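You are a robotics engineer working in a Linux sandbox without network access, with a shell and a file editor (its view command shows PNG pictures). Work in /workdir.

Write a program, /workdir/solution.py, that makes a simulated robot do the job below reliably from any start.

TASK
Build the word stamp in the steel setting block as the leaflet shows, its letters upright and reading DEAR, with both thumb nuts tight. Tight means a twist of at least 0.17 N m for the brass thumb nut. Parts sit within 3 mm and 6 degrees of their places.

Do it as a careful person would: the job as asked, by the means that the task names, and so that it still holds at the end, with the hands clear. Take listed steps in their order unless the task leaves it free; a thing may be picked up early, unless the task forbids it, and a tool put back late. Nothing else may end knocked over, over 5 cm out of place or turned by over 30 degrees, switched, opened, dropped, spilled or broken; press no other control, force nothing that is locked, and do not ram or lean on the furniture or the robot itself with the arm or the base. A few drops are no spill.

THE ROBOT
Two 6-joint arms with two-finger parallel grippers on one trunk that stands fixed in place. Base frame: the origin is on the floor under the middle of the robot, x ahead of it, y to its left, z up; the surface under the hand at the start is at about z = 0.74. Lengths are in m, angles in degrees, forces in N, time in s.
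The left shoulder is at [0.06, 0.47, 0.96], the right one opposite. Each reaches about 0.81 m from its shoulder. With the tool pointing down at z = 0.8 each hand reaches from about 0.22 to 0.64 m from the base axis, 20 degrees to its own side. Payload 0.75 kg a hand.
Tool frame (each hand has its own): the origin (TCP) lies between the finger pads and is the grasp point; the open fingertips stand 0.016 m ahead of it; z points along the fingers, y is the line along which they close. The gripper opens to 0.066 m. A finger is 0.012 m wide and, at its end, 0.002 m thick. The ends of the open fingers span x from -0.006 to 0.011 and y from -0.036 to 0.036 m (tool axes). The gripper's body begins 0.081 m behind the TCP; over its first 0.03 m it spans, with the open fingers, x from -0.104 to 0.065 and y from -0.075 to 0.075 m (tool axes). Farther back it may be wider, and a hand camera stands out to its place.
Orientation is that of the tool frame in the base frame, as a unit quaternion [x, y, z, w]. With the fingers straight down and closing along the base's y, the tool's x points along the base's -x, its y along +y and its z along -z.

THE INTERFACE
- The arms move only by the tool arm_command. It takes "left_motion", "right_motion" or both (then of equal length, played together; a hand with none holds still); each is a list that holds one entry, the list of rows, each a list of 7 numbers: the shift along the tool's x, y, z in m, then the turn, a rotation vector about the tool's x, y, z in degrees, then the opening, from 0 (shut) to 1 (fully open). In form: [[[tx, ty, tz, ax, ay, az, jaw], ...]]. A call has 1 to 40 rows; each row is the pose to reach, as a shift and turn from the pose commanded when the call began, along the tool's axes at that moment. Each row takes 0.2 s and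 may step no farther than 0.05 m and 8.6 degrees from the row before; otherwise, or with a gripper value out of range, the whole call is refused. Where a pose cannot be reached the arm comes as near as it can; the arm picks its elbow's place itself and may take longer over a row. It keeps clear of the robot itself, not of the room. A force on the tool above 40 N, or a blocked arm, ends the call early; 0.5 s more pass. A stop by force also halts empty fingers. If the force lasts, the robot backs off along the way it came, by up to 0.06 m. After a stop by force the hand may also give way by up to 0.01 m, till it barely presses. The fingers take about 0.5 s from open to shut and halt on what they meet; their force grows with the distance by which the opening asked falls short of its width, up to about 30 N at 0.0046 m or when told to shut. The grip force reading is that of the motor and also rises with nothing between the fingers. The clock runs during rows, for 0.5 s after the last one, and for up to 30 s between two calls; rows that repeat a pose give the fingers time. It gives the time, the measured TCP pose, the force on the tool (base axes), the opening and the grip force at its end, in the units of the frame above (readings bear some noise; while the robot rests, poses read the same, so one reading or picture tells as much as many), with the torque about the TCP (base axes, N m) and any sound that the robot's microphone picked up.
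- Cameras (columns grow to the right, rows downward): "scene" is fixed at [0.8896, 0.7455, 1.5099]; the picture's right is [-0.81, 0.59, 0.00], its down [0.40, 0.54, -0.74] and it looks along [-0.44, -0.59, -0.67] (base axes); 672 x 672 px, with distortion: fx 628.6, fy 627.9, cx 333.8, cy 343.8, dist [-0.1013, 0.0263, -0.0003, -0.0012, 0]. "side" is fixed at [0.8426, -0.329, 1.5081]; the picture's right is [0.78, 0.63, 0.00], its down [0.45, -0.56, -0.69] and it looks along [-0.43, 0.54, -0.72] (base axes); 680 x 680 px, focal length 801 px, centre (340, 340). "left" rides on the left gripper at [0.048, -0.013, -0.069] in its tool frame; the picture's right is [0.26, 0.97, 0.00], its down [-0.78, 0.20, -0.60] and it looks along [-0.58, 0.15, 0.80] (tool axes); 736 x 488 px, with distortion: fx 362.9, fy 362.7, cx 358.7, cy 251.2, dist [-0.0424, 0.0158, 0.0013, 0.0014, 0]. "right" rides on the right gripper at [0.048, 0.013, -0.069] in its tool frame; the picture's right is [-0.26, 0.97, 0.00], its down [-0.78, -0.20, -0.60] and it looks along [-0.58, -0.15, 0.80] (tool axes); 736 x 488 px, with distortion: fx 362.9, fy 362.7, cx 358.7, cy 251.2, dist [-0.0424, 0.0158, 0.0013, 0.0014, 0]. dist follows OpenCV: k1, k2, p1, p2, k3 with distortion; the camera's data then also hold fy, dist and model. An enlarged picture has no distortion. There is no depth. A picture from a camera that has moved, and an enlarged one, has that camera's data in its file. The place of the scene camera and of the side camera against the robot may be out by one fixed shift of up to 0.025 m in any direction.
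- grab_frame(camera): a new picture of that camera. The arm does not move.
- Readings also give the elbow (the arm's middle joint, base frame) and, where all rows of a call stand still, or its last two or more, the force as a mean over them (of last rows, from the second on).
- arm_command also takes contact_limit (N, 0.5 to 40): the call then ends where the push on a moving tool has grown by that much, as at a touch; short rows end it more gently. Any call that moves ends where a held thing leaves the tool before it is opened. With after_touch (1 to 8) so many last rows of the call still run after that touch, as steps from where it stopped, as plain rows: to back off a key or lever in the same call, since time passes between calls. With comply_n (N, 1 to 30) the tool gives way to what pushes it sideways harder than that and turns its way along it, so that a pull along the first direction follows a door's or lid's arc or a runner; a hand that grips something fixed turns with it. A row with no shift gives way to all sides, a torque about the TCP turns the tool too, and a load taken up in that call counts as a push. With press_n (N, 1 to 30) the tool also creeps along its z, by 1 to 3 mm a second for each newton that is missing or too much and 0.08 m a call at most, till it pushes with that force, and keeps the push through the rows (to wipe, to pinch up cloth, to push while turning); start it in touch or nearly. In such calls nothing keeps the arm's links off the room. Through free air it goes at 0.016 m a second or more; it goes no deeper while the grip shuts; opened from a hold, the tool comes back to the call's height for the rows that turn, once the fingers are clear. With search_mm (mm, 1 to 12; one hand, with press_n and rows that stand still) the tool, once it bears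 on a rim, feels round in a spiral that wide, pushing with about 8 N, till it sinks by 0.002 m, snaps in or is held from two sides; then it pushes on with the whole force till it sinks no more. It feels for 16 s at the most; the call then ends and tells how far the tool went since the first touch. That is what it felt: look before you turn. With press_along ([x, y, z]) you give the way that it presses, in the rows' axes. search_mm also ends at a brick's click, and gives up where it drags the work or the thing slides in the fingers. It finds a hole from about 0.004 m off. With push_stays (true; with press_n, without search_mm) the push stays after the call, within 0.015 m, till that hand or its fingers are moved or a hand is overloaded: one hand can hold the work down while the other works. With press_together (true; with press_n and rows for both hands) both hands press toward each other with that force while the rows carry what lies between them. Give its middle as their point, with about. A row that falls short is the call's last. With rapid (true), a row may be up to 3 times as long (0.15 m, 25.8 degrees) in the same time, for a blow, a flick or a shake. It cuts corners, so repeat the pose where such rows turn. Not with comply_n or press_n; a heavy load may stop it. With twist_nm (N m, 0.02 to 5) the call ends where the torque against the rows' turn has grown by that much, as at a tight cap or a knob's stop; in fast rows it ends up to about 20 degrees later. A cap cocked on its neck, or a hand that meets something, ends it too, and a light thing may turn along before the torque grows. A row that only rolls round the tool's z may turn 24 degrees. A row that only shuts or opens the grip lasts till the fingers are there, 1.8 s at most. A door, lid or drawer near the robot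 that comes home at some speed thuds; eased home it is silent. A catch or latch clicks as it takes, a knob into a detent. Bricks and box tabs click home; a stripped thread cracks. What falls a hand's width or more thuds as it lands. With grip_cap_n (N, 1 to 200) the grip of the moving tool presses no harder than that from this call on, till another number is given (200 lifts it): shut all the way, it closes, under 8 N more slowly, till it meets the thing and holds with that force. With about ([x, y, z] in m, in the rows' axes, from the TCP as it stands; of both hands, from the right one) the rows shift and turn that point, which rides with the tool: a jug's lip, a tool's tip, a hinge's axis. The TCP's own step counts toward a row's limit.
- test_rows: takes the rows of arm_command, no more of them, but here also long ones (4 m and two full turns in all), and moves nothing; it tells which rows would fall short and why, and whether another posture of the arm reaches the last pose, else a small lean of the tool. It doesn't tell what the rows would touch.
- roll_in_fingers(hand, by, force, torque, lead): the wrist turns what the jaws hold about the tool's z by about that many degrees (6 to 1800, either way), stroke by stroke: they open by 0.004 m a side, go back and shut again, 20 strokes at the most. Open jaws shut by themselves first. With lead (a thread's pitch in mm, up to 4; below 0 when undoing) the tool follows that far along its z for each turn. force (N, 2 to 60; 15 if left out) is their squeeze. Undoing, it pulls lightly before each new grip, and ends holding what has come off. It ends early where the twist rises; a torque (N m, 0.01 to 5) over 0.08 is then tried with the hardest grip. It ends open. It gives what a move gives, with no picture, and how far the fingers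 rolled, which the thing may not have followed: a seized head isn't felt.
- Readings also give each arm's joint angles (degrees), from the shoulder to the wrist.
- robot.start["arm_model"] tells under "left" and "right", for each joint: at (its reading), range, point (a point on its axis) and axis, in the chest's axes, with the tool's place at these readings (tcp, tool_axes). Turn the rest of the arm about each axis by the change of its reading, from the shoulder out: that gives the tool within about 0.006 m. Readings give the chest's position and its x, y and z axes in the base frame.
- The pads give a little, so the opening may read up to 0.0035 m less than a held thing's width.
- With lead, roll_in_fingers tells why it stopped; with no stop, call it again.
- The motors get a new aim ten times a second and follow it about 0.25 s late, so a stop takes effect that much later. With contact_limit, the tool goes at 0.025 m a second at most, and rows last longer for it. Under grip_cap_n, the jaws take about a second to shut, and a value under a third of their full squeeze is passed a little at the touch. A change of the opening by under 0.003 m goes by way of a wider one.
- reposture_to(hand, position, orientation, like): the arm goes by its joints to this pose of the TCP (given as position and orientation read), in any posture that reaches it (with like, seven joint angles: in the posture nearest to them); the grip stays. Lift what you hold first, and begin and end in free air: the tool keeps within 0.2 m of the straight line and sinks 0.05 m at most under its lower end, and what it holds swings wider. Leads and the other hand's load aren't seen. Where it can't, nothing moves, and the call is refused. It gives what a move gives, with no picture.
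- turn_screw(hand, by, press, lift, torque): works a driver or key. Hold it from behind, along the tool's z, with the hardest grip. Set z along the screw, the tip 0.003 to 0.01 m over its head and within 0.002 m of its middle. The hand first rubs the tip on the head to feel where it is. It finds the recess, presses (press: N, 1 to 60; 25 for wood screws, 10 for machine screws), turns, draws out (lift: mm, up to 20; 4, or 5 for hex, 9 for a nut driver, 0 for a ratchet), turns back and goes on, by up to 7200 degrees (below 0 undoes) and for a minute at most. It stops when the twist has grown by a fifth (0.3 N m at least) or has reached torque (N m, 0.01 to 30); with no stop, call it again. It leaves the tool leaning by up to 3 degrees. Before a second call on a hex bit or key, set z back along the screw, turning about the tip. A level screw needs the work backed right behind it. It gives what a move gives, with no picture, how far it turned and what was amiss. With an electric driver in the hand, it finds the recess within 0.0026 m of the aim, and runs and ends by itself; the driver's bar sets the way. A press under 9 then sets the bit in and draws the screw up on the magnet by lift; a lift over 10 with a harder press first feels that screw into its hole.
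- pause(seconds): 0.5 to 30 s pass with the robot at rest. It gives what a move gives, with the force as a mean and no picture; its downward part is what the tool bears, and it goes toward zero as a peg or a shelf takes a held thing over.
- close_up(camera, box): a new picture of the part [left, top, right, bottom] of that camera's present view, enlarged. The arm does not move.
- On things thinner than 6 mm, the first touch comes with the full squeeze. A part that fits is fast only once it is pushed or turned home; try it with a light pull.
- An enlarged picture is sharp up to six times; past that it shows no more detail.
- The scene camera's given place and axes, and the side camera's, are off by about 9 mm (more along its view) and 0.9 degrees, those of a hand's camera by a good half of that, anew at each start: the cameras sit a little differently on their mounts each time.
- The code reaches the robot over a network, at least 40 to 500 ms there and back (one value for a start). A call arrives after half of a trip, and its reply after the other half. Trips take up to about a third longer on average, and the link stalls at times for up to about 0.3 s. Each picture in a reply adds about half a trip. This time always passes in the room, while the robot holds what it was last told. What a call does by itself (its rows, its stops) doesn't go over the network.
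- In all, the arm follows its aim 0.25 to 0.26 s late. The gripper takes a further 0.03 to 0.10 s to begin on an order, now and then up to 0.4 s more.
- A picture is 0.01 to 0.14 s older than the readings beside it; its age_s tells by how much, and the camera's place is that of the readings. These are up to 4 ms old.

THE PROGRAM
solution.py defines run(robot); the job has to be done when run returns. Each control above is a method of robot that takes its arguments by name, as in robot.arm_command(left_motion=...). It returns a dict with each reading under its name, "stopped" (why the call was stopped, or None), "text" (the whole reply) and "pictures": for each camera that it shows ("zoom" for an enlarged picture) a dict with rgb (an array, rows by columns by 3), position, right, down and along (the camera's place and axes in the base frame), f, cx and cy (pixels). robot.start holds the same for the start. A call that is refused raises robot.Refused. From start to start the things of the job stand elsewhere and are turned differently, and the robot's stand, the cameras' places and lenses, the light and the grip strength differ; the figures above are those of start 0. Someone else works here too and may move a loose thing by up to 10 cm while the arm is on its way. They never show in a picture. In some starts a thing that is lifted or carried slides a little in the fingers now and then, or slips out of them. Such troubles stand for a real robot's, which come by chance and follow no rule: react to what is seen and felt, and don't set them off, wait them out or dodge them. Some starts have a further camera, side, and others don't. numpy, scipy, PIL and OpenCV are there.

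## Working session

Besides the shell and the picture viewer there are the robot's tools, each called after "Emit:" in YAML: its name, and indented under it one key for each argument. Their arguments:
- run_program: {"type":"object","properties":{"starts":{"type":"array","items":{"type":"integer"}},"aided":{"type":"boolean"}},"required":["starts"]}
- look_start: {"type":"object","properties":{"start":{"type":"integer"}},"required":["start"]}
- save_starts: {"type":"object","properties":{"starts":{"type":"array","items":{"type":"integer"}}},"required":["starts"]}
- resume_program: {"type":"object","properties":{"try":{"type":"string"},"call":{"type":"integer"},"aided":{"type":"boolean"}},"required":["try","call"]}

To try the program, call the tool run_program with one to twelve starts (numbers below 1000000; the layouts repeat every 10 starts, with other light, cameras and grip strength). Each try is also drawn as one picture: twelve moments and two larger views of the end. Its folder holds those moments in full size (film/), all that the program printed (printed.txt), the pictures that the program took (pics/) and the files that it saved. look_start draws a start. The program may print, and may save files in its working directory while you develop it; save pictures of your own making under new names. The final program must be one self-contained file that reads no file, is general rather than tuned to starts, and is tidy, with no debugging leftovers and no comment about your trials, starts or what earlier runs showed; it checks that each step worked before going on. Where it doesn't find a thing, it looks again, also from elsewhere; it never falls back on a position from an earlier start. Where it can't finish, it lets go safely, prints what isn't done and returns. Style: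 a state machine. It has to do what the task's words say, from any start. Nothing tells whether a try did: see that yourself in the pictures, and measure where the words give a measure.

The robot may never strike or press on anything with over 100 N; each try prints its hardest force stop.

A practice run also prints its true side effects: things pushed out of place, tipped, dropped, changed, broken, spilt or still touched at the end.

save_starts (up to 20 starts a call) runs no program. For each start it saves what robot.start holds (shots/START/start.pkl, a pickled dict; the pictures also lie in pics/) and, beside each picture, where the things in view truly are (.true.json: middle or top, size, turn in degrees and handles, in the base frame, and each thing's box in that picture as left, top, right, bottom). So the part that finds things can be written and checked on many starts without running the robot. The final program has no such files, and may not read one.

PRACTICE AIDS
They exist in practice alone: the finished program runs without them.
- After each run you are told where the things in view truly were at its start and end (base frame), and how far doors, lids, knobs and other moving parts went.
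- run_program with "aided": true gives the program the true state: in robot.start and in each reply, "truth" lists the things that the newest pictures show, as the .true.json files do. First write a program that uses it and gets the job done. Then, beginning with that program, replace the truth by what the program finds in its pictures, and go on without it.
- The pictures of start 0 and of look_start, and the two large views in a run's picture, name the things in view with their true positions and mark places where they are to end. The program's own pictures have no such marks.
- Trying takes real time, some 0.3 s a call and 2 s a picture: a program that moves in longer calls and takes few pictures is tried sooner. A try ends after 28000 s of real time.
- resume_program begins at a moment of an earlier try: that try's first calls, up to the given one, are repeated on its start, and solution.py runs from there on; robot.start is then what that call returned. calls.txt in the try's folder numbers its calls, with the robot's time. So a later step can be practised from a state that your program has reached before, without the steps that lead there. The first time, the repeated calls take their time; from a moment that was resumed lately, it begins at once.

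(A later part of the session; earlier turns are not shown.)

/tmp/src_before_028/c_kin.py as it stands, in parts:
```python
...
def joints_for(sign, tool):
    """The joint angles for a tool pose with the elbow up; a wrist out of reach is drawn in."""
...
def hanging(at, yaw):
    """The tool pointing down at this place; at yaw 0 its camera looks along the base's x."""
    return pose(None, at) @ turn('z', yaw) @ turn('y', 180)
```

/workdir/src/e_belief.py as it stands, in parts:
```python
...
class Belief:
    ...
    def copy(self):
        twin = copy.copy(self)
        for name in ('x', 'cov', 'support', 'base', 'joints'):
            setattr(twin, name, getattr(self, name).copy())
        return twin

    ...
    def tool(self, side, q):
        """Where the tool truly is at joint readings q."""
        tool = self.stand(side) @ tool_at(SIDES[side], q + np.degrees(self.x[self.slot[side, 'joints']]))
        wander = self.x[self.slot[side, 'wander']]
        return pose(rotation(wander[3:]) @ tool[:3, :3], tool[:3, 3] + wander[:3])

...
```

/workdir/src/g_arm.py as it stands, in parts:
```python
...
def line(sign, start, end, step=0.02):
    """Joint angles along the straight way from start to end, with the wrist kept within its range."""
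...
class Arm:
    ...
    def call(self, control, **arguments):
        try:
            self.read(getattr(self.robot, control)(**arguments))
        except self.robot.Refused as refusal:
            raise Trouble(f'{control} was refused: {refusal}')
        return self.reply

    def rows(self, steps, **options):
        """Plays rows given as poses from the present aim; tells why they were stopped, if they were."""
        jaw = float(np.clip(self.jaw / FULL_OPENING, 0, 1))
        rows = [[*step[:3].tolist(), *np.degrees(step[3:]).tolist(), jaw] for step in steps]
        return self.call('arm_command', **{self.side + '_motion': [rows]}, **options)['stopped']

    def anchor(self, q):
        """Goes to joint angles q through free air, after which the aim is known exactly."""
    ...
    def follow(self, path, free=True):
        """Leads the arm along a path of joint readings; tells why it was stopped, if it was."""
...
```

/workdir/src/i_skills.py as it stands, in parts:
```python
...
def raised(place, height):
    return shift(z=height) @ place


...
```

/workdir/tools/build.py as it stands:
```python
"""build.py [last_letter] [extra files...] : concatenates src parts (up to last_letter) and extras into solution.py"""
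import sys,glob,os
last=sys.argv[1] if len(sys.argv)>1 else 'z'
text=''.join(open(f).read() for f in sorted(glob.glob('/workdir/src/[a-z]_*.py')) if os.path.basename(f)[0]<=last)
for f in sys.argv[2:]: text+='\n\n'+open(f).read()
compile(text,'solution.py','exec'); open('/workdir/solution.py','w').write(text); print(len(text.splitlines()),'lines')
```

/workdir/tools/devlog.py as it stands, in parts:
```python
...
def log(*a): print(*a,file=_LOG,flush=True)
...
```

Emit:
run_program:
  starts: [100]

```text
start 100: the program ran to its end; ended at 231 s after 102 calls; force stops 0; side effects: none; picture: runs/035_start100/film.png
truly, at the start (base frame, m): steel setting block middle [0.481, 0.105, 0.748], turned -102.0 degrees; letter frame middle [0.368, 0.099, 0.765], turned 87.0 degrees; letter block middle [0.478, 0.227, 0.756], turned -171.0 degrees; letter block middle [0.331, -0.166, 0.756], turned -86.0 degrees; letter block middle [0.314, 0.216, 0.756], turned 6.0 degrees; letter block middle [0.297, -0.02, 0.756], turned -150.0 degrees; red stamp handle middle [0.493, -0.062, 0.768], turned 17.0 degrees; brass thumb nut middle [0.442, -0.136, 0.747], turned -88.0 degrees; brass thumb nut middle [0.289, 0.085, 0.747], turned -176.0 degrees; teal cipher disc middle [0.39, -0.205, 0.746], turned 12.0 degrees; white end cap middle [0.315, -0.215, 0.75], turned 90.0 degrees; stamp leaflet middle [0.39, 0.479, 0.873], turned -90.0 degrees; yellow cipher disc middle [0.47, -0.205, 0.746], turned 137.0 degrees; pencil middle [0.621, -0.04, 0.827], turned 91.0 degrees; colored pencil middle [0.621, -0.031, 0.826], turned 90.0 degrees; colored pencil middle [0.621, -0.023, 0.827], turned 89.0 degrees
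truly, at the end (base frame, m): steel setting block middle [0.481, 0.105, 0.748], turned -102.0 degrees; letter frame middle [0.368, 0.099, 0.765], turned 87.0 degrees; letter block middle [0.478, 0.227, 0.756], turned -171.0 degrees; letter block middle [0.331, -0.166, 0.756], turned -86.0 degrees; letter block middle [0.314, 0.216, 0.756], turned 6.0 degrees; letter block middle [0.297, -0.02, 0.756], turned -150.0 degrees; red stamp handle middle [0.493, -0.062, 0.768], turned 17.0 degrees; brass thumb nut middle [0.442, -0.136, 0.747], turned -88.0 degrees; brass thumb nut middle [0.289, 0.085, 0.747], turned -176.0 degrees; used-up tape core middle [0.545, 0.22, 0.749], turned 90.0 degrees; tape spool middle [0.617, 0.061, 0.784], turned 160.0 degrees; tape roll middle [0.621, 0.06, 0.783], turned 160.0 degrees; black pen middle [0.632, 0.146, 0.745], turned 22.0 degrees; tape dispenser middle [0.618, 0.061, 0.768], turned 160.0 degrees; ink pad lid middle [0.571, 0.31, 0.743], turned to 178.0 degrees (shut 0.0, open 178.0); colored pencil middle [0.621, -0.023, 0.827], turned 89.0 degrees
truly, parts that move: ink pad lid turns from 0 (shut) to 178 (open) degrees: 178 at the start, 178 to 178 on the way, 178 at the end
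```

```bash
cd /workdir; grep -v "^   #" runs/035_start100/log.txt | tr -s ' ' | cut -c1-130
```

```text
accepted shift 0.5
accepted shift 1
accepted shift 1.5
refused shift 2
refused shift 3
refused shift 5
accepted z 0.5
accepted z 1
refused z 2
refused z 3
refused z 5
accepted tilt 0.05
accepted tilt 0.1
accepted tilt 0.2
accepted tilt 0.3
accepted tilt 0.5
accepted tilt 1
accepted tilt 2
POSE (0.46, 0.055, 0.88) [46.05 53.47 38.61 -0. 87.92 76.05] 0.5886875996655612
start aim-q [-0.2 -0.99 0.43 -0.06 -0.29 -0.1 ] tcp [ 0.1 -0.4 -3. ]
pure 20 aim-q [-0.11 -2.03 0.22 -0.02 -0.13 -0.33] tcp [-0.2 -0.6 -3.6]
pure -150 aim-q [-0.07 -2.05 -0.75 -0.06 0.29 -0.18] tcp [-1.5 1.2 -8.8]
pure 20 aim-q [-0.09 -2.04 -0.6 0.18 0.16 0.26] tcp [-1. 1.5 -7.9]
pure -150 aim-q [ 0.02 -1.88 -0.6 -0.1 0.29 -0.34] tcp [-0.4 1.1 -6.3]
pure 20 aim-q [ 0.09 -1.86 0.32 0.01 -0.56 0.22] tcp [ 0.7 1.5 -1.3]
pure -150 aim-q [-0.05 -1.87 -0.79 -0.06 0.15 -0.16] tcp [-1.6 1.6 -7.2]
pure 20 aim-q [-0.1 -1.82 0.09 0.04 -0.53 0.04] tcp [-1. 0.8 -2.1]
sh+0.3 -150 aim-q [-0.07 -1.54 -0.65 0.01 0.06 -0.08] tcp [-1.4 1.4 -6.1]
sh+0.3 20 aim-q [-0.08 -1.34 -0.37 0.07 0. 0.28] tcp [-0.5 0.7 -2.7]
sh+0.3 -150 aim-q [-0.03 -1.33 0.04 -0.04 -0.36 -0.15] tcp [-0.3 0.5 -0.4]
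sh+0.3 20 aim-q [-0.03 -1.46 -0.06 -0.05 -0.38 0.11] tcp [-0.7 1. -2.3]
sh+0.3 -150 aim-q [-0.02 -1.32 -0.77 0.05 0.38 -0.27] tcp [-0.3 1.1 -4.6]
sh+0.3 20 aim-q [-0.04 -1.29 -0.98 0.14 0.25 0.32] tcp [-1. 2.1 -5.4]
sh-0.6 -150 aim-q [-0.05 -1.82 0.71 0.08 -0.79 -0.3 ] tcp [ 0.6 -0.1 4.2]
sh-0.6 20 aim-q [-0.03 -1.8 -0.65 -0.02 0.2 0.22] tcp [-0.5 0.9 -2.7]
sh-0.6 -150 aim-q [-0.05 -1.77 0.1 0.03 -0.48 -0.52] tcp [-0.2 0.6 1.5]
sh-0.6 20 aim-q [-0.02 -1.71 -0.9 -0.05 0.11 0.12] tcp [-1.3 1.7 -3.1]
sh-0.6 -150 aim-q [-0. -1.75 -0.67 -0.05 0.18 -0.25] tcp [-0.4 1.1 -2.4]
sh-0.6 20 aim-q [-0.03 -1.57 -0.36 -0.06 -0.16 0.22] tcp [-0.5 0.7 1.1]
short -20 aim-q [-0.05 -1.11 -0.15 0.03 -0.32 -0.12] tcp [-0.1 0.5 3.8]
short 20 aim-q [-0.05 -1.26 -0.2 0.01 -0.23 0.2 ] tcp [-0.2 0.5 2. ]
short -20 aim-q [-0. -1.23 -0.08 -0.08 -0.25 -0.32] tcp [0.2 0.3 3. ]
short 20 aim-q [-0.02 -1.29 -0.13 0.01 -0.27 0.11] tcp [0. 0.6 2.1]
short -20 aim-q [-0.04 -1.22 -1.44 0.04 0.61 -0.43] tcp [-1.2 1.8 -4.1]
short 20 aim-q [-0.02 -1.19 -0.98 0.04 0.32 0.12] tcp [-0.5 1.4 -1.4]
short -20 aim-q [-0.02 -1.22 -0.94 -0.02 0.35 -0.34] tcp [-0.5 1.1 -1.4]
short 20 aim-q [-0.03 -1.06 -0.6 0.01 -0.03 0.34] tcp [-0.4 1. 1.9]
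orbit -150 aim-q [-0.04 -1.1 -1.01 0.02 0.37 -0.39] tcp [-2.4 1.6 -0.6]
orbit 20 aim-q [-0.05 -1.17 -0.14 -0.1 -0.14 0.45] tcp [ 1.7 -1.1 3.3]
orbit -150 aim-q [-0.02 -1.37 0.17 -0. -0.38 -0.13] tcp [-1.4 0.7 2.9]
orbit 20 aim-q [-0.04 -1.14 -0.36 -0.12 -0.2 0.21] tcp [ 1. -0.4 2.4]
orbit -150 aim-q [-0.02 -1.32 0.13 -0.09 -0.31 0.1 ] tcp [-1.5 0.4 3.1]
orbit 20 aim-q [-0.03 -1.17 -0.35 0.03 -0.14 0.46] tcp [ 1.6 -0.1 2.1]
q3 -150 aim-q [-0.03 -1.23 -0.72 0.11 0.13 -0.37] tcp [-1.5 0.1 -0.4]
q3 20 aim-q [ 0. -1.19 -0.45 -0.13 -0.18 0.39] tcp [-1.9 -0.2 1.4]
q4 -150 aim-q [ 0.02 -1.19 -0.9 -0.06 0.18 -0.32] tcp [-3.1 1.6 -0.9]
q4 20 aim-q [-0.03 -1.17 -0.06 0.13 -0.13 0.11] tcp [-1.6 0.2 3.7]
POSE (0.42, 0.15, 0.88) [41.63 30.18 81.25 -0. 68.57 71.63] 0.4963145071423965
start aim-q [ 0.08 -0.65 0.43 0.32 -0.66 0.18] tcp [-0.5 -0.4 1.1]
pure 20 aim-q [-0.07 -1.4 -0.29 -0.09 -0.07 -0.28] tcp [-1.3 -0.8 -1.8]
pure -150 aim-q [-0.02 -1.37 -0.4 -0.06 -0.13 0.03] tcp [-1.5 0.1 -2.1]
pure 20 aim-q [-0.04 -1.26 -0.52 -0.03 0.13 0.55] tcp [-1.3 -0.2 -1.8]
pure -150 aim-q [ 0.06 -1.32 -0.3 0.01 -0.18 -0.03] tcp [-0.6 0.5 -1.2]
pure 20 aim-q [ 0.03 -1.23 -0.35 0.08 -0.13 0.23] tcp [-0.6 0.5 -0.7]
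pure -150 aim-q [ 0.02 -1.23 -0.27 0.09 -0.21 -0.21] tcp [-0.5 0.3 -0.3]
pure 20 aim-q [ 0.04 -1.23 -0.24 -0.03 -0.19 0.63] tcp [-0.5 0. -0.1]
sh+0.3 -150 aim-q [ 0.03 -0.94 -0.69 -0.01 0.29 -0.16] tcp [-1.1 0.5 -2.4]
sh+0.3 20 aim-q [ 0.01 -0.87 -0.7 0.08 0.16 0.1 ] tcp [-1.3 0.9 -1.9]
sh+0.3 -150 aim-q [-0.01 -0.88 -0.58 0.09 0.06 -0.24] tcp [-1.2 0.6 -1.4]
sh+0.3 20 aim-q [ 0. -0.89 -0.27 0.04 -0.11 0.22] tcp [-0.4 -0.2 0.1]
sh+0.3 -150 aim-q [-0.02 -0.84 -0.68 0.06 0.27 -0.12] tcp [-1.1 0.3 -1.5]
sh+0.3 20 aim-q [-0.01 -0.89 -0.55 0.02 -0.08 0.68] tcp [-1.6 0.6 -1.3]
sh-0.6 -150 aim-q [-0.01 -1.48 -0.4 0.11 -0.29 -0.36] tcp [-1.3 0.8 -0.5]
sh-0.6 20 aim-q [-0.04 -1.32 -0.68 0.04 0.14 0.29] tcp [-1.5 0.3 -0.5]
sh-0.6 -150 aim-q [-0. -1.36 -0.51 -0.01 -0.08 -0.31] tcp [-1.3 0.3 0. ]
sh-0.6 20 aim-q [-0.02 -1.26 -0.58 -0.07 0.04 0.24] tcp [-1.4 0. 0.5]
sh-0.6 -150 aim-q [-0.01 -1.21 -0.64 -0.04 0.07 -0.08] tcp [-1.4 0.2 0.6]
sh-0.6 20 aim-q [-0.04 -1.19 -0.6 0.06 0.18 0.28] tcp [-0.9 -0.2 1. ]
short -20 aim-q [-0.01 -0.92 -0.49 0.04 0.13 -0.25] tcp [-0.5 -0.3 1.2]
short 20 aim-q [-0.04 -0.93 -0.46 0.06 0.09 0.17] tcp [-0.6 -0.4 1.3]
short -20 aim-q [-0.02 -0.91 -0.52 0.04 0.14 -0.16] tcp [-0.6 -0.3 1.2]
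short 20 aim-q [-0.05 -0.84 -0.61 0.04 -0.11 0.39] tcp [-1.7 0.4 1.3]
short -20 aim-q [-0.05 -0.84 -0.62 0.11 -0.07 -0.16] tcp [-1.5 0.5 1.3]
short 20 aim-q [-0.05 -0.87 -0.61 0.16 0.11 0.34] tcp [-0.9 0.2 1.1]
short -20 aim-q [-0. -0.82 -0.7 0.04 0.23 0.02] tcp [-0.9 0.2 1.1]
short 20 aim-q [-0.01 -0.89 -0.54 0.04 -0.12 0.21] tcp [-1.3 0.5 1.2]
orbit -150 aim-q [-0.01 -0.83 -0.56 0.11 0.19 -0.37] tcp [-2.2 0.3 1.7]
orbit 20 aim-q [-0. -0.91 -0.43 0.04 -0.19 0.14] tcp [ 0.8 -0.4 1.7]
orbit -150 aim-q [-0.01 -0.87 -0.51 0.04 0.09 -0.23] tcp [-2.5 0.2 1.6]
orbit 20 aim-q [-0.01 -0.83 -0.52 0.06 0.07 0.34] tcp [ 1.2 -0.8 1.9]
orbit -150 aim-q [ 0.01 -0.88 -0.47 0.11 0.15 -0.46] tcp [-1.9 0.2 1.7]
orbit 20 aim-q [ 0.04 -0.83 -0.59 0. 0.06 0.19] tcp [ 1. -0.3 1.5]
q3 -150 aim-q [-0.03 -0.93 -0.46 0.12 -0.14 -0.43] tcp [-2.1 -0.9 1.3]
q3 20 aim-q [-0.04 -0.81 -0.68 0.01 0.21 0.26] tcp [-2.2 -1.4 1.3]
q4 -150 aim-q [ 0.03 -0.86 -0.4 -0.1 -0.05 -0.18] tcp [-3. -0.4 2.2]
q4 20 aim-q [-0.01 -0.87 -0.41 0.14 0.03 0.71] tcp [-2.5 -0.2 2.1]
```

```bash
cd /workdir
cat > exp/x_roll2.py <<'EOF'
def _run(robot):
    arm=Arm(robot,'left')
    other=Arm(robot,'right')
    other.anchor(joints_for(-1, raised(other.tool, max(0.0, 1.07 - other.tool[2, 3])))); other.anchor(joints_for(-1,PARKING['right']))
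    arm.anchor(joints_for(1, raised(arm.tool, max(0.0, 1.07 - arm.tool[2, 3]))))
    def rec(tag): log(tag,'t %.1f'%arm.reply['clock'],'aim-q',arm.aim-arm.q,'tcp',(arm.tool[:3,3]-T0[:3,3])*1e3)
    def roll(b,tag,hold=0,**k):
        d=arm.aim[5]-b; n=int(abs(d)/22)+1
        st=[np.r_[0,0,0,0,0,np.radians(d*i/n)] for i in list(range(1,n+1))+[n]*hold]
        s=arm.rows(st,**k); arm.aim=arm.aim.copy(); arm.aim[5]=b; rec('%s %d %s'%(tag,b,s or ''))
    T0=hanging((0.46,0.055,0.88),30); q0=joints_for(1,T0)
    arm.anchor(joints_for(1,raised(T0,.02))); arm.anchor(q0); rec('start')
    for k in range(4): arm.rows([np.zeros(6)]*4); rec('zero')
    for k in range(8): roll(76+(k%2==0)*1,'one')
    for k in range(8): roll(76+(k%2==0)*40,'forty')
    for k in range(8): roll(76+(k%2==0)*40,'twist',twist_nm=.3)
    for k in range(6): roll(76+(k%2==0)*40,'hold8',8)
    for k in range(6): q=q0.copy(); q[5]=76-(k%2==0)*100; arm.anchor(q); rec('repo')
    for k in range(3):
        r=arm.call('roll_in_fingers',hand='left',by=360,force=15,lead=1); rec('rif'); log([l for l in r['text'].split('\n') if ':' not in l[:28]][:4], r['stopped'])
    log(r['text'])
EOF
python tools/build.py z tools/devlog.py exp/x_roll2.py
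```

```text
2170 lines
```

Emit:
run_program:
  starts: [100]

```text
start 100: the program ran to its end; ended at 85 s after 48 calls; force stops 0; side effects: none; picture: runs/036_start100/film.png
truly, at the start (base frame, m): steel setting block middle [0.481, 0.105, 0.748], turned -102.0 degrees; letter frame middle [0.368, 0.099, 0.765], turned 87.0 degrees; letter block middle [0.478, 0.227, 0.756], turned -171.0 degrees; letter block middle [0.331, -0.166, 0.756], turned -86.0 degrees; letter block middle [0.314, 0.216, 0.756], turned 6.0 degrees; letter block middle [0.297, -0.02, 0.756], turned -150.0 degrees; red stamp handle middle [0.493, -0.062, 0.768], turned 17.0 degrees; brass thumb nut middle [0.442, -0.136, 0.747], turned -88.0 degrees; brass thumb nut middle [0.289, 0.085, 0.747], turned -176.0 degrees; teal cipher disc middle [0.39, -0.205, 0.746], turned 12.0 degrees; white end cap middle [0.315, -0.215, 0.75], turned 90.0 degrees; stamp leaflet middle [0.39, 0.479, 0.873], turned -90.0 degrees; yellow cipher disc middle [0.47, -0.205, 0.746], turned 137.0 degrees; pencil middle [0.621, -0.04, 0.827], turned 91.0 degrees; colored pencil middle [0.621, -0.031, 0.826], turned 90.0 degrees; colored pencil middle [0.621, -0.023, 0.827], turned 89.0 degrees
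truly, at the end (base frame, m): steel setting block middle [0.481, 0.105, 0.748], turned -102.0 degrees; letter frame middle [0.368, 0.099, 0.765], turned 87.0 degrees; letter block middle [0.478, 0.227, 0.756], turned -171.0 degrees; letter block middle [0.331, -0.166, 0.756], turned -86.0 degrees; letter block middle [0.314, 0.216, 0.756], turned 6.0 degrees; letter block middle [0.297, -0.02, 0.756], turned -150.0 degrees; red stamp handle middle [0.493, -0.062, 0.768], turned 17.0 degrees; brass thumb nut middle [0.442, -0.136, 0.747], turned -88.0 degrees; brass thumb nut middle [0.289, 0.085, 0.747], turned -176.0 degrees; tape spool middle [0.617, 0.061, 0.784], turned 160.0 degrees; tape roll middle [0.621, 0.06, 0.783], turned 160.0 degrees; colored pencil middle [0.621, -0.023, 0.827], turned 89.0 degrees; colored pencil middle [0.621, -0.031, 0.826], turned 90.0 degrees; pencil middle [0.621, -0.04, 0.827], turned 91.0 degrees; tape dispenser middle [0.618, 0.061, 0.768], turned 160.0 degrees; pencil pot middle [0.639, -0.031, 0.788], turned 90.0 degrees
truly, parts that move: ink pad lid turns from 0 (shut) to 178 (open) degrees: 178 at the start, 178 to 178 on the way, 178 at the end
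```

```bash
cd /workdir; grep -v "^   #" runs/036_start100/log.txt | tr -s ' ' | cut -c1-330 | awk '!s[$0]++' | grep -v "^right_\|^chest\|^left_[eowfj]"
```

```text
start t 8.0 aim-q [-0.04 -0.46 0.01 -0.03 -0.29 0.16] tcp [ 0.5 -1.3 8.8]
zero t 9.7 aim-q [-0.06 -0.55 0.07 0.02 -0.36 0.14] tcp [ 0.4 -1.2 8.2]
zero t 11.3 aim-q [-0.06 -0.53 -0.07 0.02 -0.24 0.15] tcp [ 0.4 -1.1 7.7]
zero t 13.0 aim-q [-0.1 -0.59 -0.07 0.08 -0.29 0.11] tcp [ 0.1 -1.1 7.1]
zero t 14.7 aim-q [-0.09 -0.56 -0.19 0.08 -0.19 0.11] tcp [ 0.1 -1. 6.7]
one 77 t 15.7 aim-q [-0.08 -0.57 -0.4 0.14 -0.07 0.12] tcp [ 0.1 -0.5 5.5]
one 76 t 16.8 aim-q [-0.06 -0.68 -0.26 -0.07 -0.22 -0.27] tcp [-0.4 -0.8 5.2]
one 77 t 17.8 aim-q [-0.05 -0.68 -0.36 -0.06 -0.11 0.3 ] tcp [-0.3 -0.7 4.6]
one 76 t 18.9 aim-q [-0.05 -0.82 -0.02 -0.01 -0.41 -0.38] tcp [-0.2 -0.6 5. ]
one 77 t 20.0 aim-q [-0.04 -0.7 -0.15 -0.06 -0.3 0.31] tcp [-0.2 -0.7 5.5]
one 76 t 21.0 aim-q [-0.04 -1.05 0.43 0.05 -0.73 -0.36] tcp [ 0.2 -0.5 5. ]
one 77 t 22.1 aim-q [-0.02 -1.02 -0.48 0.05 0.15 0.19] tcp [ 0.2 -0.2 0.6]
one 76 t 23.2 aim-q [-0.01 -0.94 -0.85 -0.06 0.39 -0.33] tcp [-0.3 -0.1 -0.6]
forty 116 t 24.4 aim-q [-0.04 -0.98 -0.85 -0. 0.31 0.17] tcp [-0.6 0. -0.9]
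forty 76 t 25.7 aim-q [ 0. -0.91 -0.53 -0.06 0.03 -0.18] tcp [-0.2 0. 1.4]
forty 116 t 27.0 aim-q [-0.01 -1.11 -0.15 -0. -0.25 0.55] tcp [-0.1 -0.1 1.4]
forty 76 t 28.3 aim-q [-0. -1. -0.35 -0.06 -0.06 -0.18] tcp [-0.1 -0.2 1.5]
forty 116 t 29.5 aim-q [-0. -0.98 -0.39 -0.02 -0.03 0.56] tcp [ 0. -0.1 1.5]
forty 76 t 30.8 aim-q [ 0.02 -1.08 -0.14 -0.06 -0.2 -0.3 ] tcp [ 0.2 -0.2 1.8]
forty 116 t 32.0 aim-q [-0. -1.06 -0.33 -0. -0.12 0.15] tcp [-0.1 0.1 1. ]
forty 76 t 33.3 aim-q [-0.02 -0.92 -0.68 -0. 0.09 -0.35] tcp [-0.5 0.2 0.5]
twist 116 t 34.6 aim-q [-0.04 -1. -0.57 0.02 -0.05 0.27] tcp [-0.7 0.3 0.3]
twist 76 t 35.9 aim-q [-0.04 -0.95 -0.56 -0. -0. -0.59] tcp [-0.6 0. 0.9]
twist 116 t 37.1 aim-q [-0.04 -1.06 -0.68 0.04 0.01 0.26] tcp [-0.9 0.5 -0.9]
twist 76 t 38.4 aim-q [-0.04 -0.99 -0.36 0.06 -0.26 -0.37] tcp [-0.6 0.3 1.5]
twist 116 t 39.7 aim-q [-0.04 -1.04 -0.26 0.02 -0.32 0.53] tcp [-0.6 0.2 1.5]
twist 76 t 41.0 aim-q [-0.02 -0.91 -0.52 -0. -0.08 -0.35] tcp [-0.5 0.2 1.5]
twist 116 t 42.2 aim-q [-0.04 -1.1 -0.14 0.02 -0.39 0.53] tcp [-0.5 0.1 1.6]
twist 76 t 43.5 aim-q [-0.02 -1.02 -0.25 -0. -0.24 -0.57] tcp [-0.3 0. 1.8]
hold8 116 t 46.4 aim-q [-0.01 -0.97 -0.49 -0. -0.05 0.3 ] tcp [-0.3 0.2 1. ]
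hold8 76 t 49.3 aim-q [-0.01 -1.01 -0.48 -0. -0.02 -0.23] tcp [-0.3 0.1 0.7]
hold8 116 t 52.1 aim-q [-0.02 -1.04 -0.46 -0. -0.01 0.29] tcp [-0.3 0. 0.5]
hold8 76 t 55.0 aim-q [-0. -1. -0.43 -0.06 0.03 -0.18] tcp [-0.1 -0.2 1. ]
hold8 116 t 57.9 aim-q [ 0.01 -1.06 -0.49 -0.1 -0.1 -0.09] tcp [-0.6 0.3 0.2]
hold8 76 t 60.8 aim-q [-0.03 -0.99 -0.34 -0. -0.18 -0.35] tcp [-0.4 0. 1.6]
repo t 63.1 aim-q [-0. -0.99 -0.37 -0. -0.14 -0.42] tcp [-0.2 0.2 1.4]
repo t 65.4 aim-q [-0.04 -0.96 -0.69 0.16 0.09 0.35] tcp [-0.3 0.5 0.1]
repo t 67.7 aim-q [-0. -1. -0.42 -0. -0.09 -0.16] tcp [-0.2 0.2 1.1]
repo t 70.1 aim-q [-0.05 -1.06 -0.3 0.16 -0.19 0.09] tcp [-0.2 0.2 1.1]
repo t 72.4 aim-q [ 0.01 -0.86 -0.79 -0.11 0.17 -0.24] tcp [-0.6 0.2 0.5]
repo t 74.8 aim-q [-0.01 -1.06 -0.4 0.06 -0.15 0.27] tcp [-0.3 0.4 0.6]
clock: 79.8
left_position: [0.4599, 0.0551, 0.881]
left_mean force: [-4.49, 5.13, -1.02]
left_gripper_width: 0.0
left_gripper_force: 5.5
fingers rolled: 0.0
strokes: 0
stopped: the jaws are shut, and hold nothing
rif t 79.8 aim-q [-0.03 -0.98 -0.48 0.1 0. 0.25] tcp [-0.1 0.1 1. ]
[] the jaws are shut, and hold nothing
clock: 82.2
left_position: [0.46, 0.0548, 0.8812]
left_mean force: [-3.93, 4.03, -0.6]
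left_gripper_force: 5.1
rif t 82.2 aim-q [-0.05 -1.09 -0.22 0.1 -0.14 0.24] tcp [ 0. -0.2 1.2]
clock: 84.6
left_position: [0.4601, 0.0548, 0.8813]
left_mean force: [-3.08, 3.58, -0.54]
left_gripper_force: 5.2
rif t 84.6 aim-q [-0.04 -1.12 -0.15 0.1 -0.18 0.24] tcp [ 0.1 -0.2 1.3]
```

```bash
cd /workdir; cat > exp/x_roll3.py <<'EOF'
def _run(robot):
    arm=Arm(robot,'left')
    other=Arm(robot,'right')
    other.anchor(joints_for(-1, raised(other.tool, max(0.0, 1.07 - other.tool[2, 3])))); other.anchor(joints_for(-1,PARKING['right']))
    arm.anchor(joints_for(1, raised(arm.tool, max(0.0, 1.07 - arm.tool[2, 3]))))
    R=[]
    def roll(b,hold=0,**k):
        d=arm.aim[5]-b; n=int(abs(d)/22)+1
        st=[np.r_[0,0,0,0,0,np.radians(d*i/n)] for i in list(range(1,n+1))+[n]*hold]
        s=arm.rows(st,**k); arm.aim=arm.aim.copy(); arm.aim[5]=b; R.append(np.r_[arm.aim-arm.q,(arm.tool[:3,3]-T0[:3,3])*1e3])
    def series(tag,a,b,hold,n=8):
        R.clear()
        for k in range(n): roll(b if k%2 else a,hold)
        A=np.array(R); log('RES',tag,a,b,'hold',hold,'\nRES   sh',A[:,1],'\nRES   el',A[:,2],'\nRES   z ',A[:,8].round(1))
    T0=hanging((0.46,0.055,0.88),30); q0=joints_for(1,T0)
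    arm.anchor(joints_for(1,raised(T0,.02))); arm.anchor(q0)
    series('anchor',-150,20,2); series('anchor',-20,20,2); series('anchor',-150,20,0); series('anchor',-150,20,8,6)
    series('anchor',76,116,2)
    arm.follow(line(1,arm.q,joints_for(1,raised(T0,.03)))); arm.follow(line(1,arm.q,q0))
    series('follow',116,76,2); series('follow',-150,20,2); series('follow',-150,20,8,6)
EOF
python tools/build.py z tools/devlog.py exp/x_roll3.py
```

```text
2169 lines
```

Emit:
run_program:
  starts: [100,106]

```text
start 100: the program ran to its end; ended at 169 s after 67 calls; force stops 0; side effects: none; picture: runs/037_start100/film.png
truly, at the start (base frame, m): steel setting block middle [0.481, 0.105, 0.748], turned -102.0 degrees; letter frame middle [0.368, 0.099, 0.765], turned 87.0 degrees; letter block middle [0.478, 0.227, 0.756], turned -171.0 degrees; letter block middle [0.331, -0.166, 0.756], turned -86.0 degrees; letter block middle [0.314, 0.216, 0.756], turned 6.0 degrees; letter block middle [0.297, -0.02, 0.756], turned -150.0 degrees; red stamp handle middle [0.493, -0.062, 0.768], turned 17.0 degrees; brass thumb nut middle [0.442, -0.136, 0.747], turned -88.0 degrees; brass thumb nut middle [0.289, 0.085, 0.747], turned -176.0 degrees; teal cipher disc middle [0.39, -0.205, 0.746], turned 12.0 degrees; white end cap middle [0.315, -0.215, 0.75], turned 90.0 degrees; stamp leaflet middle [0.39, 0.479, 0.873], turned -90.0 degrees; yellow cipher disc middle [0.47, -0.205, 0.746], turned 137.0 degrees; pencil middle [0.621, -0.04, 0.827], turned 91.0 degrees; colored pencil middle [0.621, -0.031, 0.826], turned 90.0 degrees; colored pencil middle [0.621, -0.023, 0.827], turned 89.0 degrees
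truly, at the end (base frame, m): steel setting block middle [0.481, 0.105, 0.748], turned -102.0 degrees; letter frame middle [0.368, 0.099, 0.765], turned 87.0 degrees; letter block middle [0.478, 0.227, 0.756], turned -171.0 degrees; letter block middle [0.331, -0.166, 0.756], turned -86.0 degrees; letter block middle [0.314, 0.216, 0.756], turned 6.0 degrees; letter block middle [0.297, -0.02, 0.756], turned -150.0 degrees; red stamp handle middle [0.493, -0.062, 0.768], turned 17.0 degrees; brass thumb nut middle [0.442, -0.136, 0.747], turned -88.0 degrees; brass thumb nut middle [0.289, 0.085, 0.747], turned -176.0 degrees; tape spool middle [0.617, 0.061, 0.784], turned 160.0 degrees; tape roll middle [0.621, 0.06, 0.783], turned 160.0 degrees; colored pencil middle [0.621, -0.023, 0.827], turned 89.0 degrees; colored pencil middle [0.621, -0.031, 0.826], turned 90.0 degrees; pencil middle [0.621, -0.04, 0.827], turned 91.0 degrees; tape dispenser middle [0.618, 0.061, 0.768], turned 160.0 degrees; pencil pot middle [0.639, -0.031, 0.788], turned 90.0 degrees
truly, parts that move: ink pad lid turns from 0 (shut) to 178 (open) degrees: 178 at the start, 178 to 178 on the way, 178 at the end

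start 106: the program ran to its end; ended at 165 s after 67 calls; force stops 0; side effects: none; picture: runs/037_start106/film.png
truly, at the start (base frame, m): steel setting block middle [0.474, 0.081, 0.748], turned -65.0 degrees; letter frame middle [0.366, 0.163, 0.765], turned -89.0 degrees; letter block middle [0.318, -0.09, 0.756], turned 80.0 degrees; letter block middle [0.312, 0.153, 0.756], turned -144.0 degrees; letter block middle [0.311, 0.249, 0.756], turned -99.0 degrees; letter block middle [0.501, 0.249, 0.756], turned -115.0 degrees; red stamp handle middle [0.292, 0.038, 0.768], turned -107.0 degrees; brass thumb nut middle [0.368, -0.029, 0.747], turned 172.0 degrees; brass thumb nut middle [0.318, -0.163, 0.747], turned -78.0 degrees; white end cap middle [0.315, -0.215, 0.75], turned 90.0 degrees; teal cipher disc middle [0.39, -0.205, 0.746], turned 12.0 degrees; yellow cipher disc middle [0.47, -0.205, 0.746], turned 137.0 degrees; steel knurled nut middle [0.312, -0.29, 0.747], turned 90.0 degrees; red cipher disc middle [0.39, -0.285, 0.746], turned -176.0 degrees; pencil middle [0.621, -0.039, 0.827], turned 91.0 degrees; colored pencil middle [0.621, -0.031, 0.826], turned 90.0 degrees
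truly, at the end (base frame, m): steel setting block middle [0.474, 0.081, 0.748], turned -65.0 degrees; letter frame middle [0.366, 0.163, 0.765], turned -89.0 degrees; letter block middle [0.318, -0.09, 0.756], turned 80.0 degrees; letter block middle [0.312, 0.153, 0.756], turned -144.0 degrees; letter block middle [0.311, 0.249, 0.756], turned -99.0 degrees; letter block middle [0.501, 0.249, 0.756], turned -115.0 degrees; red stamp handle middle [0.292, 0.038, 0.768], turned -107.0 degrees; brass thumb nut middle [0.368, -0.029, 0.747], turned 172.0 degrees; brass thumb nut middle [0.318, -0.163, 0.747], turned -78.0 degrees; tape spool middle [0.617, 0.062, 0.784], turned 160.0 degrees; tape roll middle [0.621, 0.06, 0.783], turned 160.0 degrees; colored pencil middle [0.621, -0.023, 0.827], turned 89.0 degrees; colored pencil middle [0.621, -0.031, 0.826], turned 90.0 degrees; tape dispenser middle [0.618, 0.062, 0.768], turned 160.0 degrees; pencil middle [0.621, -0.039, 0.827], turned 91.0 degrees; pencil pot middle [0.639, -0.031, 0.788], turned 90.0 degrees
```

```bash
cd /workdir; for s in 100 106; do grep RES runs/037_start$s/log.txt | tr -s ' ' | cut -c4-; done
```

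```text
 anchor -150 20 hold 2 
 sh [-0.96 -1.04 -1. -0.87 -0.89 -0.96 -1. -0.89] 
 el [-0.45 -0.38 -0.56 -1.02 -0.68 -0.66 -0.4 -0.14] 
 z [ 1.4 0.9 0.4 -0.7 0.8 0.3 1.2 3.6]
 anchor -20 20 hold 2 
 sh [-1.05 -1.14 -1. -1.02 -1. -0.89 -0.93 -0.99] 
 el [-0.28 -0.12 -0.33 -0.26 -0.42 -0.74 -0.33 -0.24] 
 z [1.3 1.3 1.6 1.7 1.1 0.5 2.3 2.1]
 anchor -150 20 hold 0 
 sh [-1.03 -1.11 -1.16 -1.1 -1.05 -1.21 -1.15 -1.05] 
 el [-0.33 -0.4 -0.17 -0.34 -0.44 -0.7 -0.75 -0.5 ] 
 z [ 1.3 0.1 0.8 0.5 0.5 -2.5 -2.1 0.2]
 anchor -150 20 hold 8 
 sh [-1.13 -1.12 -1.13 -0.94 -1.08 -1.08] 
 el [-0.9 -0.25 -1.61 0.14 -0.57 -0.55] 
 z [-2.7 0.8 -6.4 4.6 -0.5 -0.4]
 anchor 76 116 hold 2 
 sh [-1.1 -1.24 -1.11 -1.15 -1.14 -1.13 -1.08 -1.12] 
 el [-0.37 -0.16 -0.13 -0.45 -0.46 -0.48 -0.57 -0.68] 
 z [ 0.3 0.1 1.5 -0.6 -0.5 -0.5 -0.5 -1.4]
 follow 116 76 hold 2 
 sh [-2.15 -2.21 -2.27 -1.92 -1.98 -1.84 -1.8 -1.83] 
 el [-0.32 -0.11 0.06 -1.08 -0.86 -1.05 -1.02 -0.86] 
 z [-4.6 -4.1 -3.8 -6.3 -5.7 -5.3 -4.8 -4.2]
 follow -150 20 hold 2 
 sh [-1.73 -1.76 -1.55 -1.6 -1.56 -1.48 -1.59 -1.43] 
 el [-0.08 -0.58 -0.12 -0.53 0.61 -0.61 -0.2 -0.5 ] 
 z [ 0.9 -2.1 2.4 -0.2 6.2 0.6 1.6 1.7]
 follow -150 20 hold 8 
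 sh [-1.36 -1.27 -1.33 -1.38 -1.39 -1.29] 
 el [-0.62 -0.03 -0.69 0.14 -1.06 0.16] 
 z [ 1.7 5.7 1.6 5.5 -0.9 6.5]
 anchor -150 20 hold 2 
 sh [-0.96 -0.78 -0.98 -0.96 -0.99 -0.95 -0.92 -1.05] 
 el [-0.86 -0.75 -0.29 -0.76 -0.51 -0.6 -0.3 -0.13] 
 z [-0.8 1.6 2. -0.3 0.7 0.7 2.5 2.1]
 anchor -20 20 hold 2 
 sh [-1.06 -0.81 -0.88 -0.87 -0.85 -0.81 -0.91 -0.97] 
 el [-0.28 -0.88 -0.77 -0.77 -0.84 -0.86 -0.73 -0.35] 
 z [1.2 0.6 0.5 0.6 0.4 0.7 0.4 1.8]
 anchor -150 20 hold 0 
 sh [-1.11 -1.01 -1.06 -1.01 -1.12 -1.01 -1.04 -0.95] 
 el [-0.27 0.06 -0.27 -0.88 -0. -0.5 -0.1 -0.58] 
 z [ 0.8 3.5 1.3 -1.4 2.1 0.6 2.3 0.7]
 anchor -150 20 hold 8 
 sh [-1.06 -0.89 -0.9 -0.98 -1.13 -0.99] 
 el [-0.38 -0.95 -0.95 -0.55 -0.81 -0.78] 
 z [ 0.7 -0.6 -0.7 0.6 -2.3 -0.7]
 anchor 76 116 hold 2 
 sh [-1.02 -0.87 -1.03 -1.09 -1.13 -1.1 -1.02 -1.05] 
 el [-0.63 -1.18 -0.54 -0.41 0.04 -0.28 -0.94 -1.15] 
 z [-0.2 -1.6 0.2 0.3 2.2 0.8 -1.8 -3.2]
 follow 116 76 hold 2 
 sh [-1.05 -1.18 -1.01 -1.07 -1.02 -1.2 -1.17 -1. ] 
 el [-0.42 -0.64 -0.86 -0.69 -0.73 -0.48 -0.25 -0.91] 
 z [ -8.2 -10.7 -10.1 -9.8 -9.5 -10. -8.5 -10.3]
 follow -150 20 hold 2 
 sh [-1.1 -0.95 -0.96 -0.93 -1.01 -1.01 -1.07 -0.99] 
 el [-0.75 -0.75 -0.82 -0.69 -0.57 -0.64 -0.76 -0.81] 
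 z [-10.4 -8.9 -9.4 -8.4 -8.6 -9. -10.2 -9.7]
 follow -150 20 hold 8 
 sh [-1.05 -0.95 -1.19 -0.84 -0.95 -0.84] 
 el [-0.15 -0.49 -0.16 -0.99 -0.86 -0.99] 
 z [-6.8 -7.6 -8.3 -9.1 -9.5 -9.1]
```

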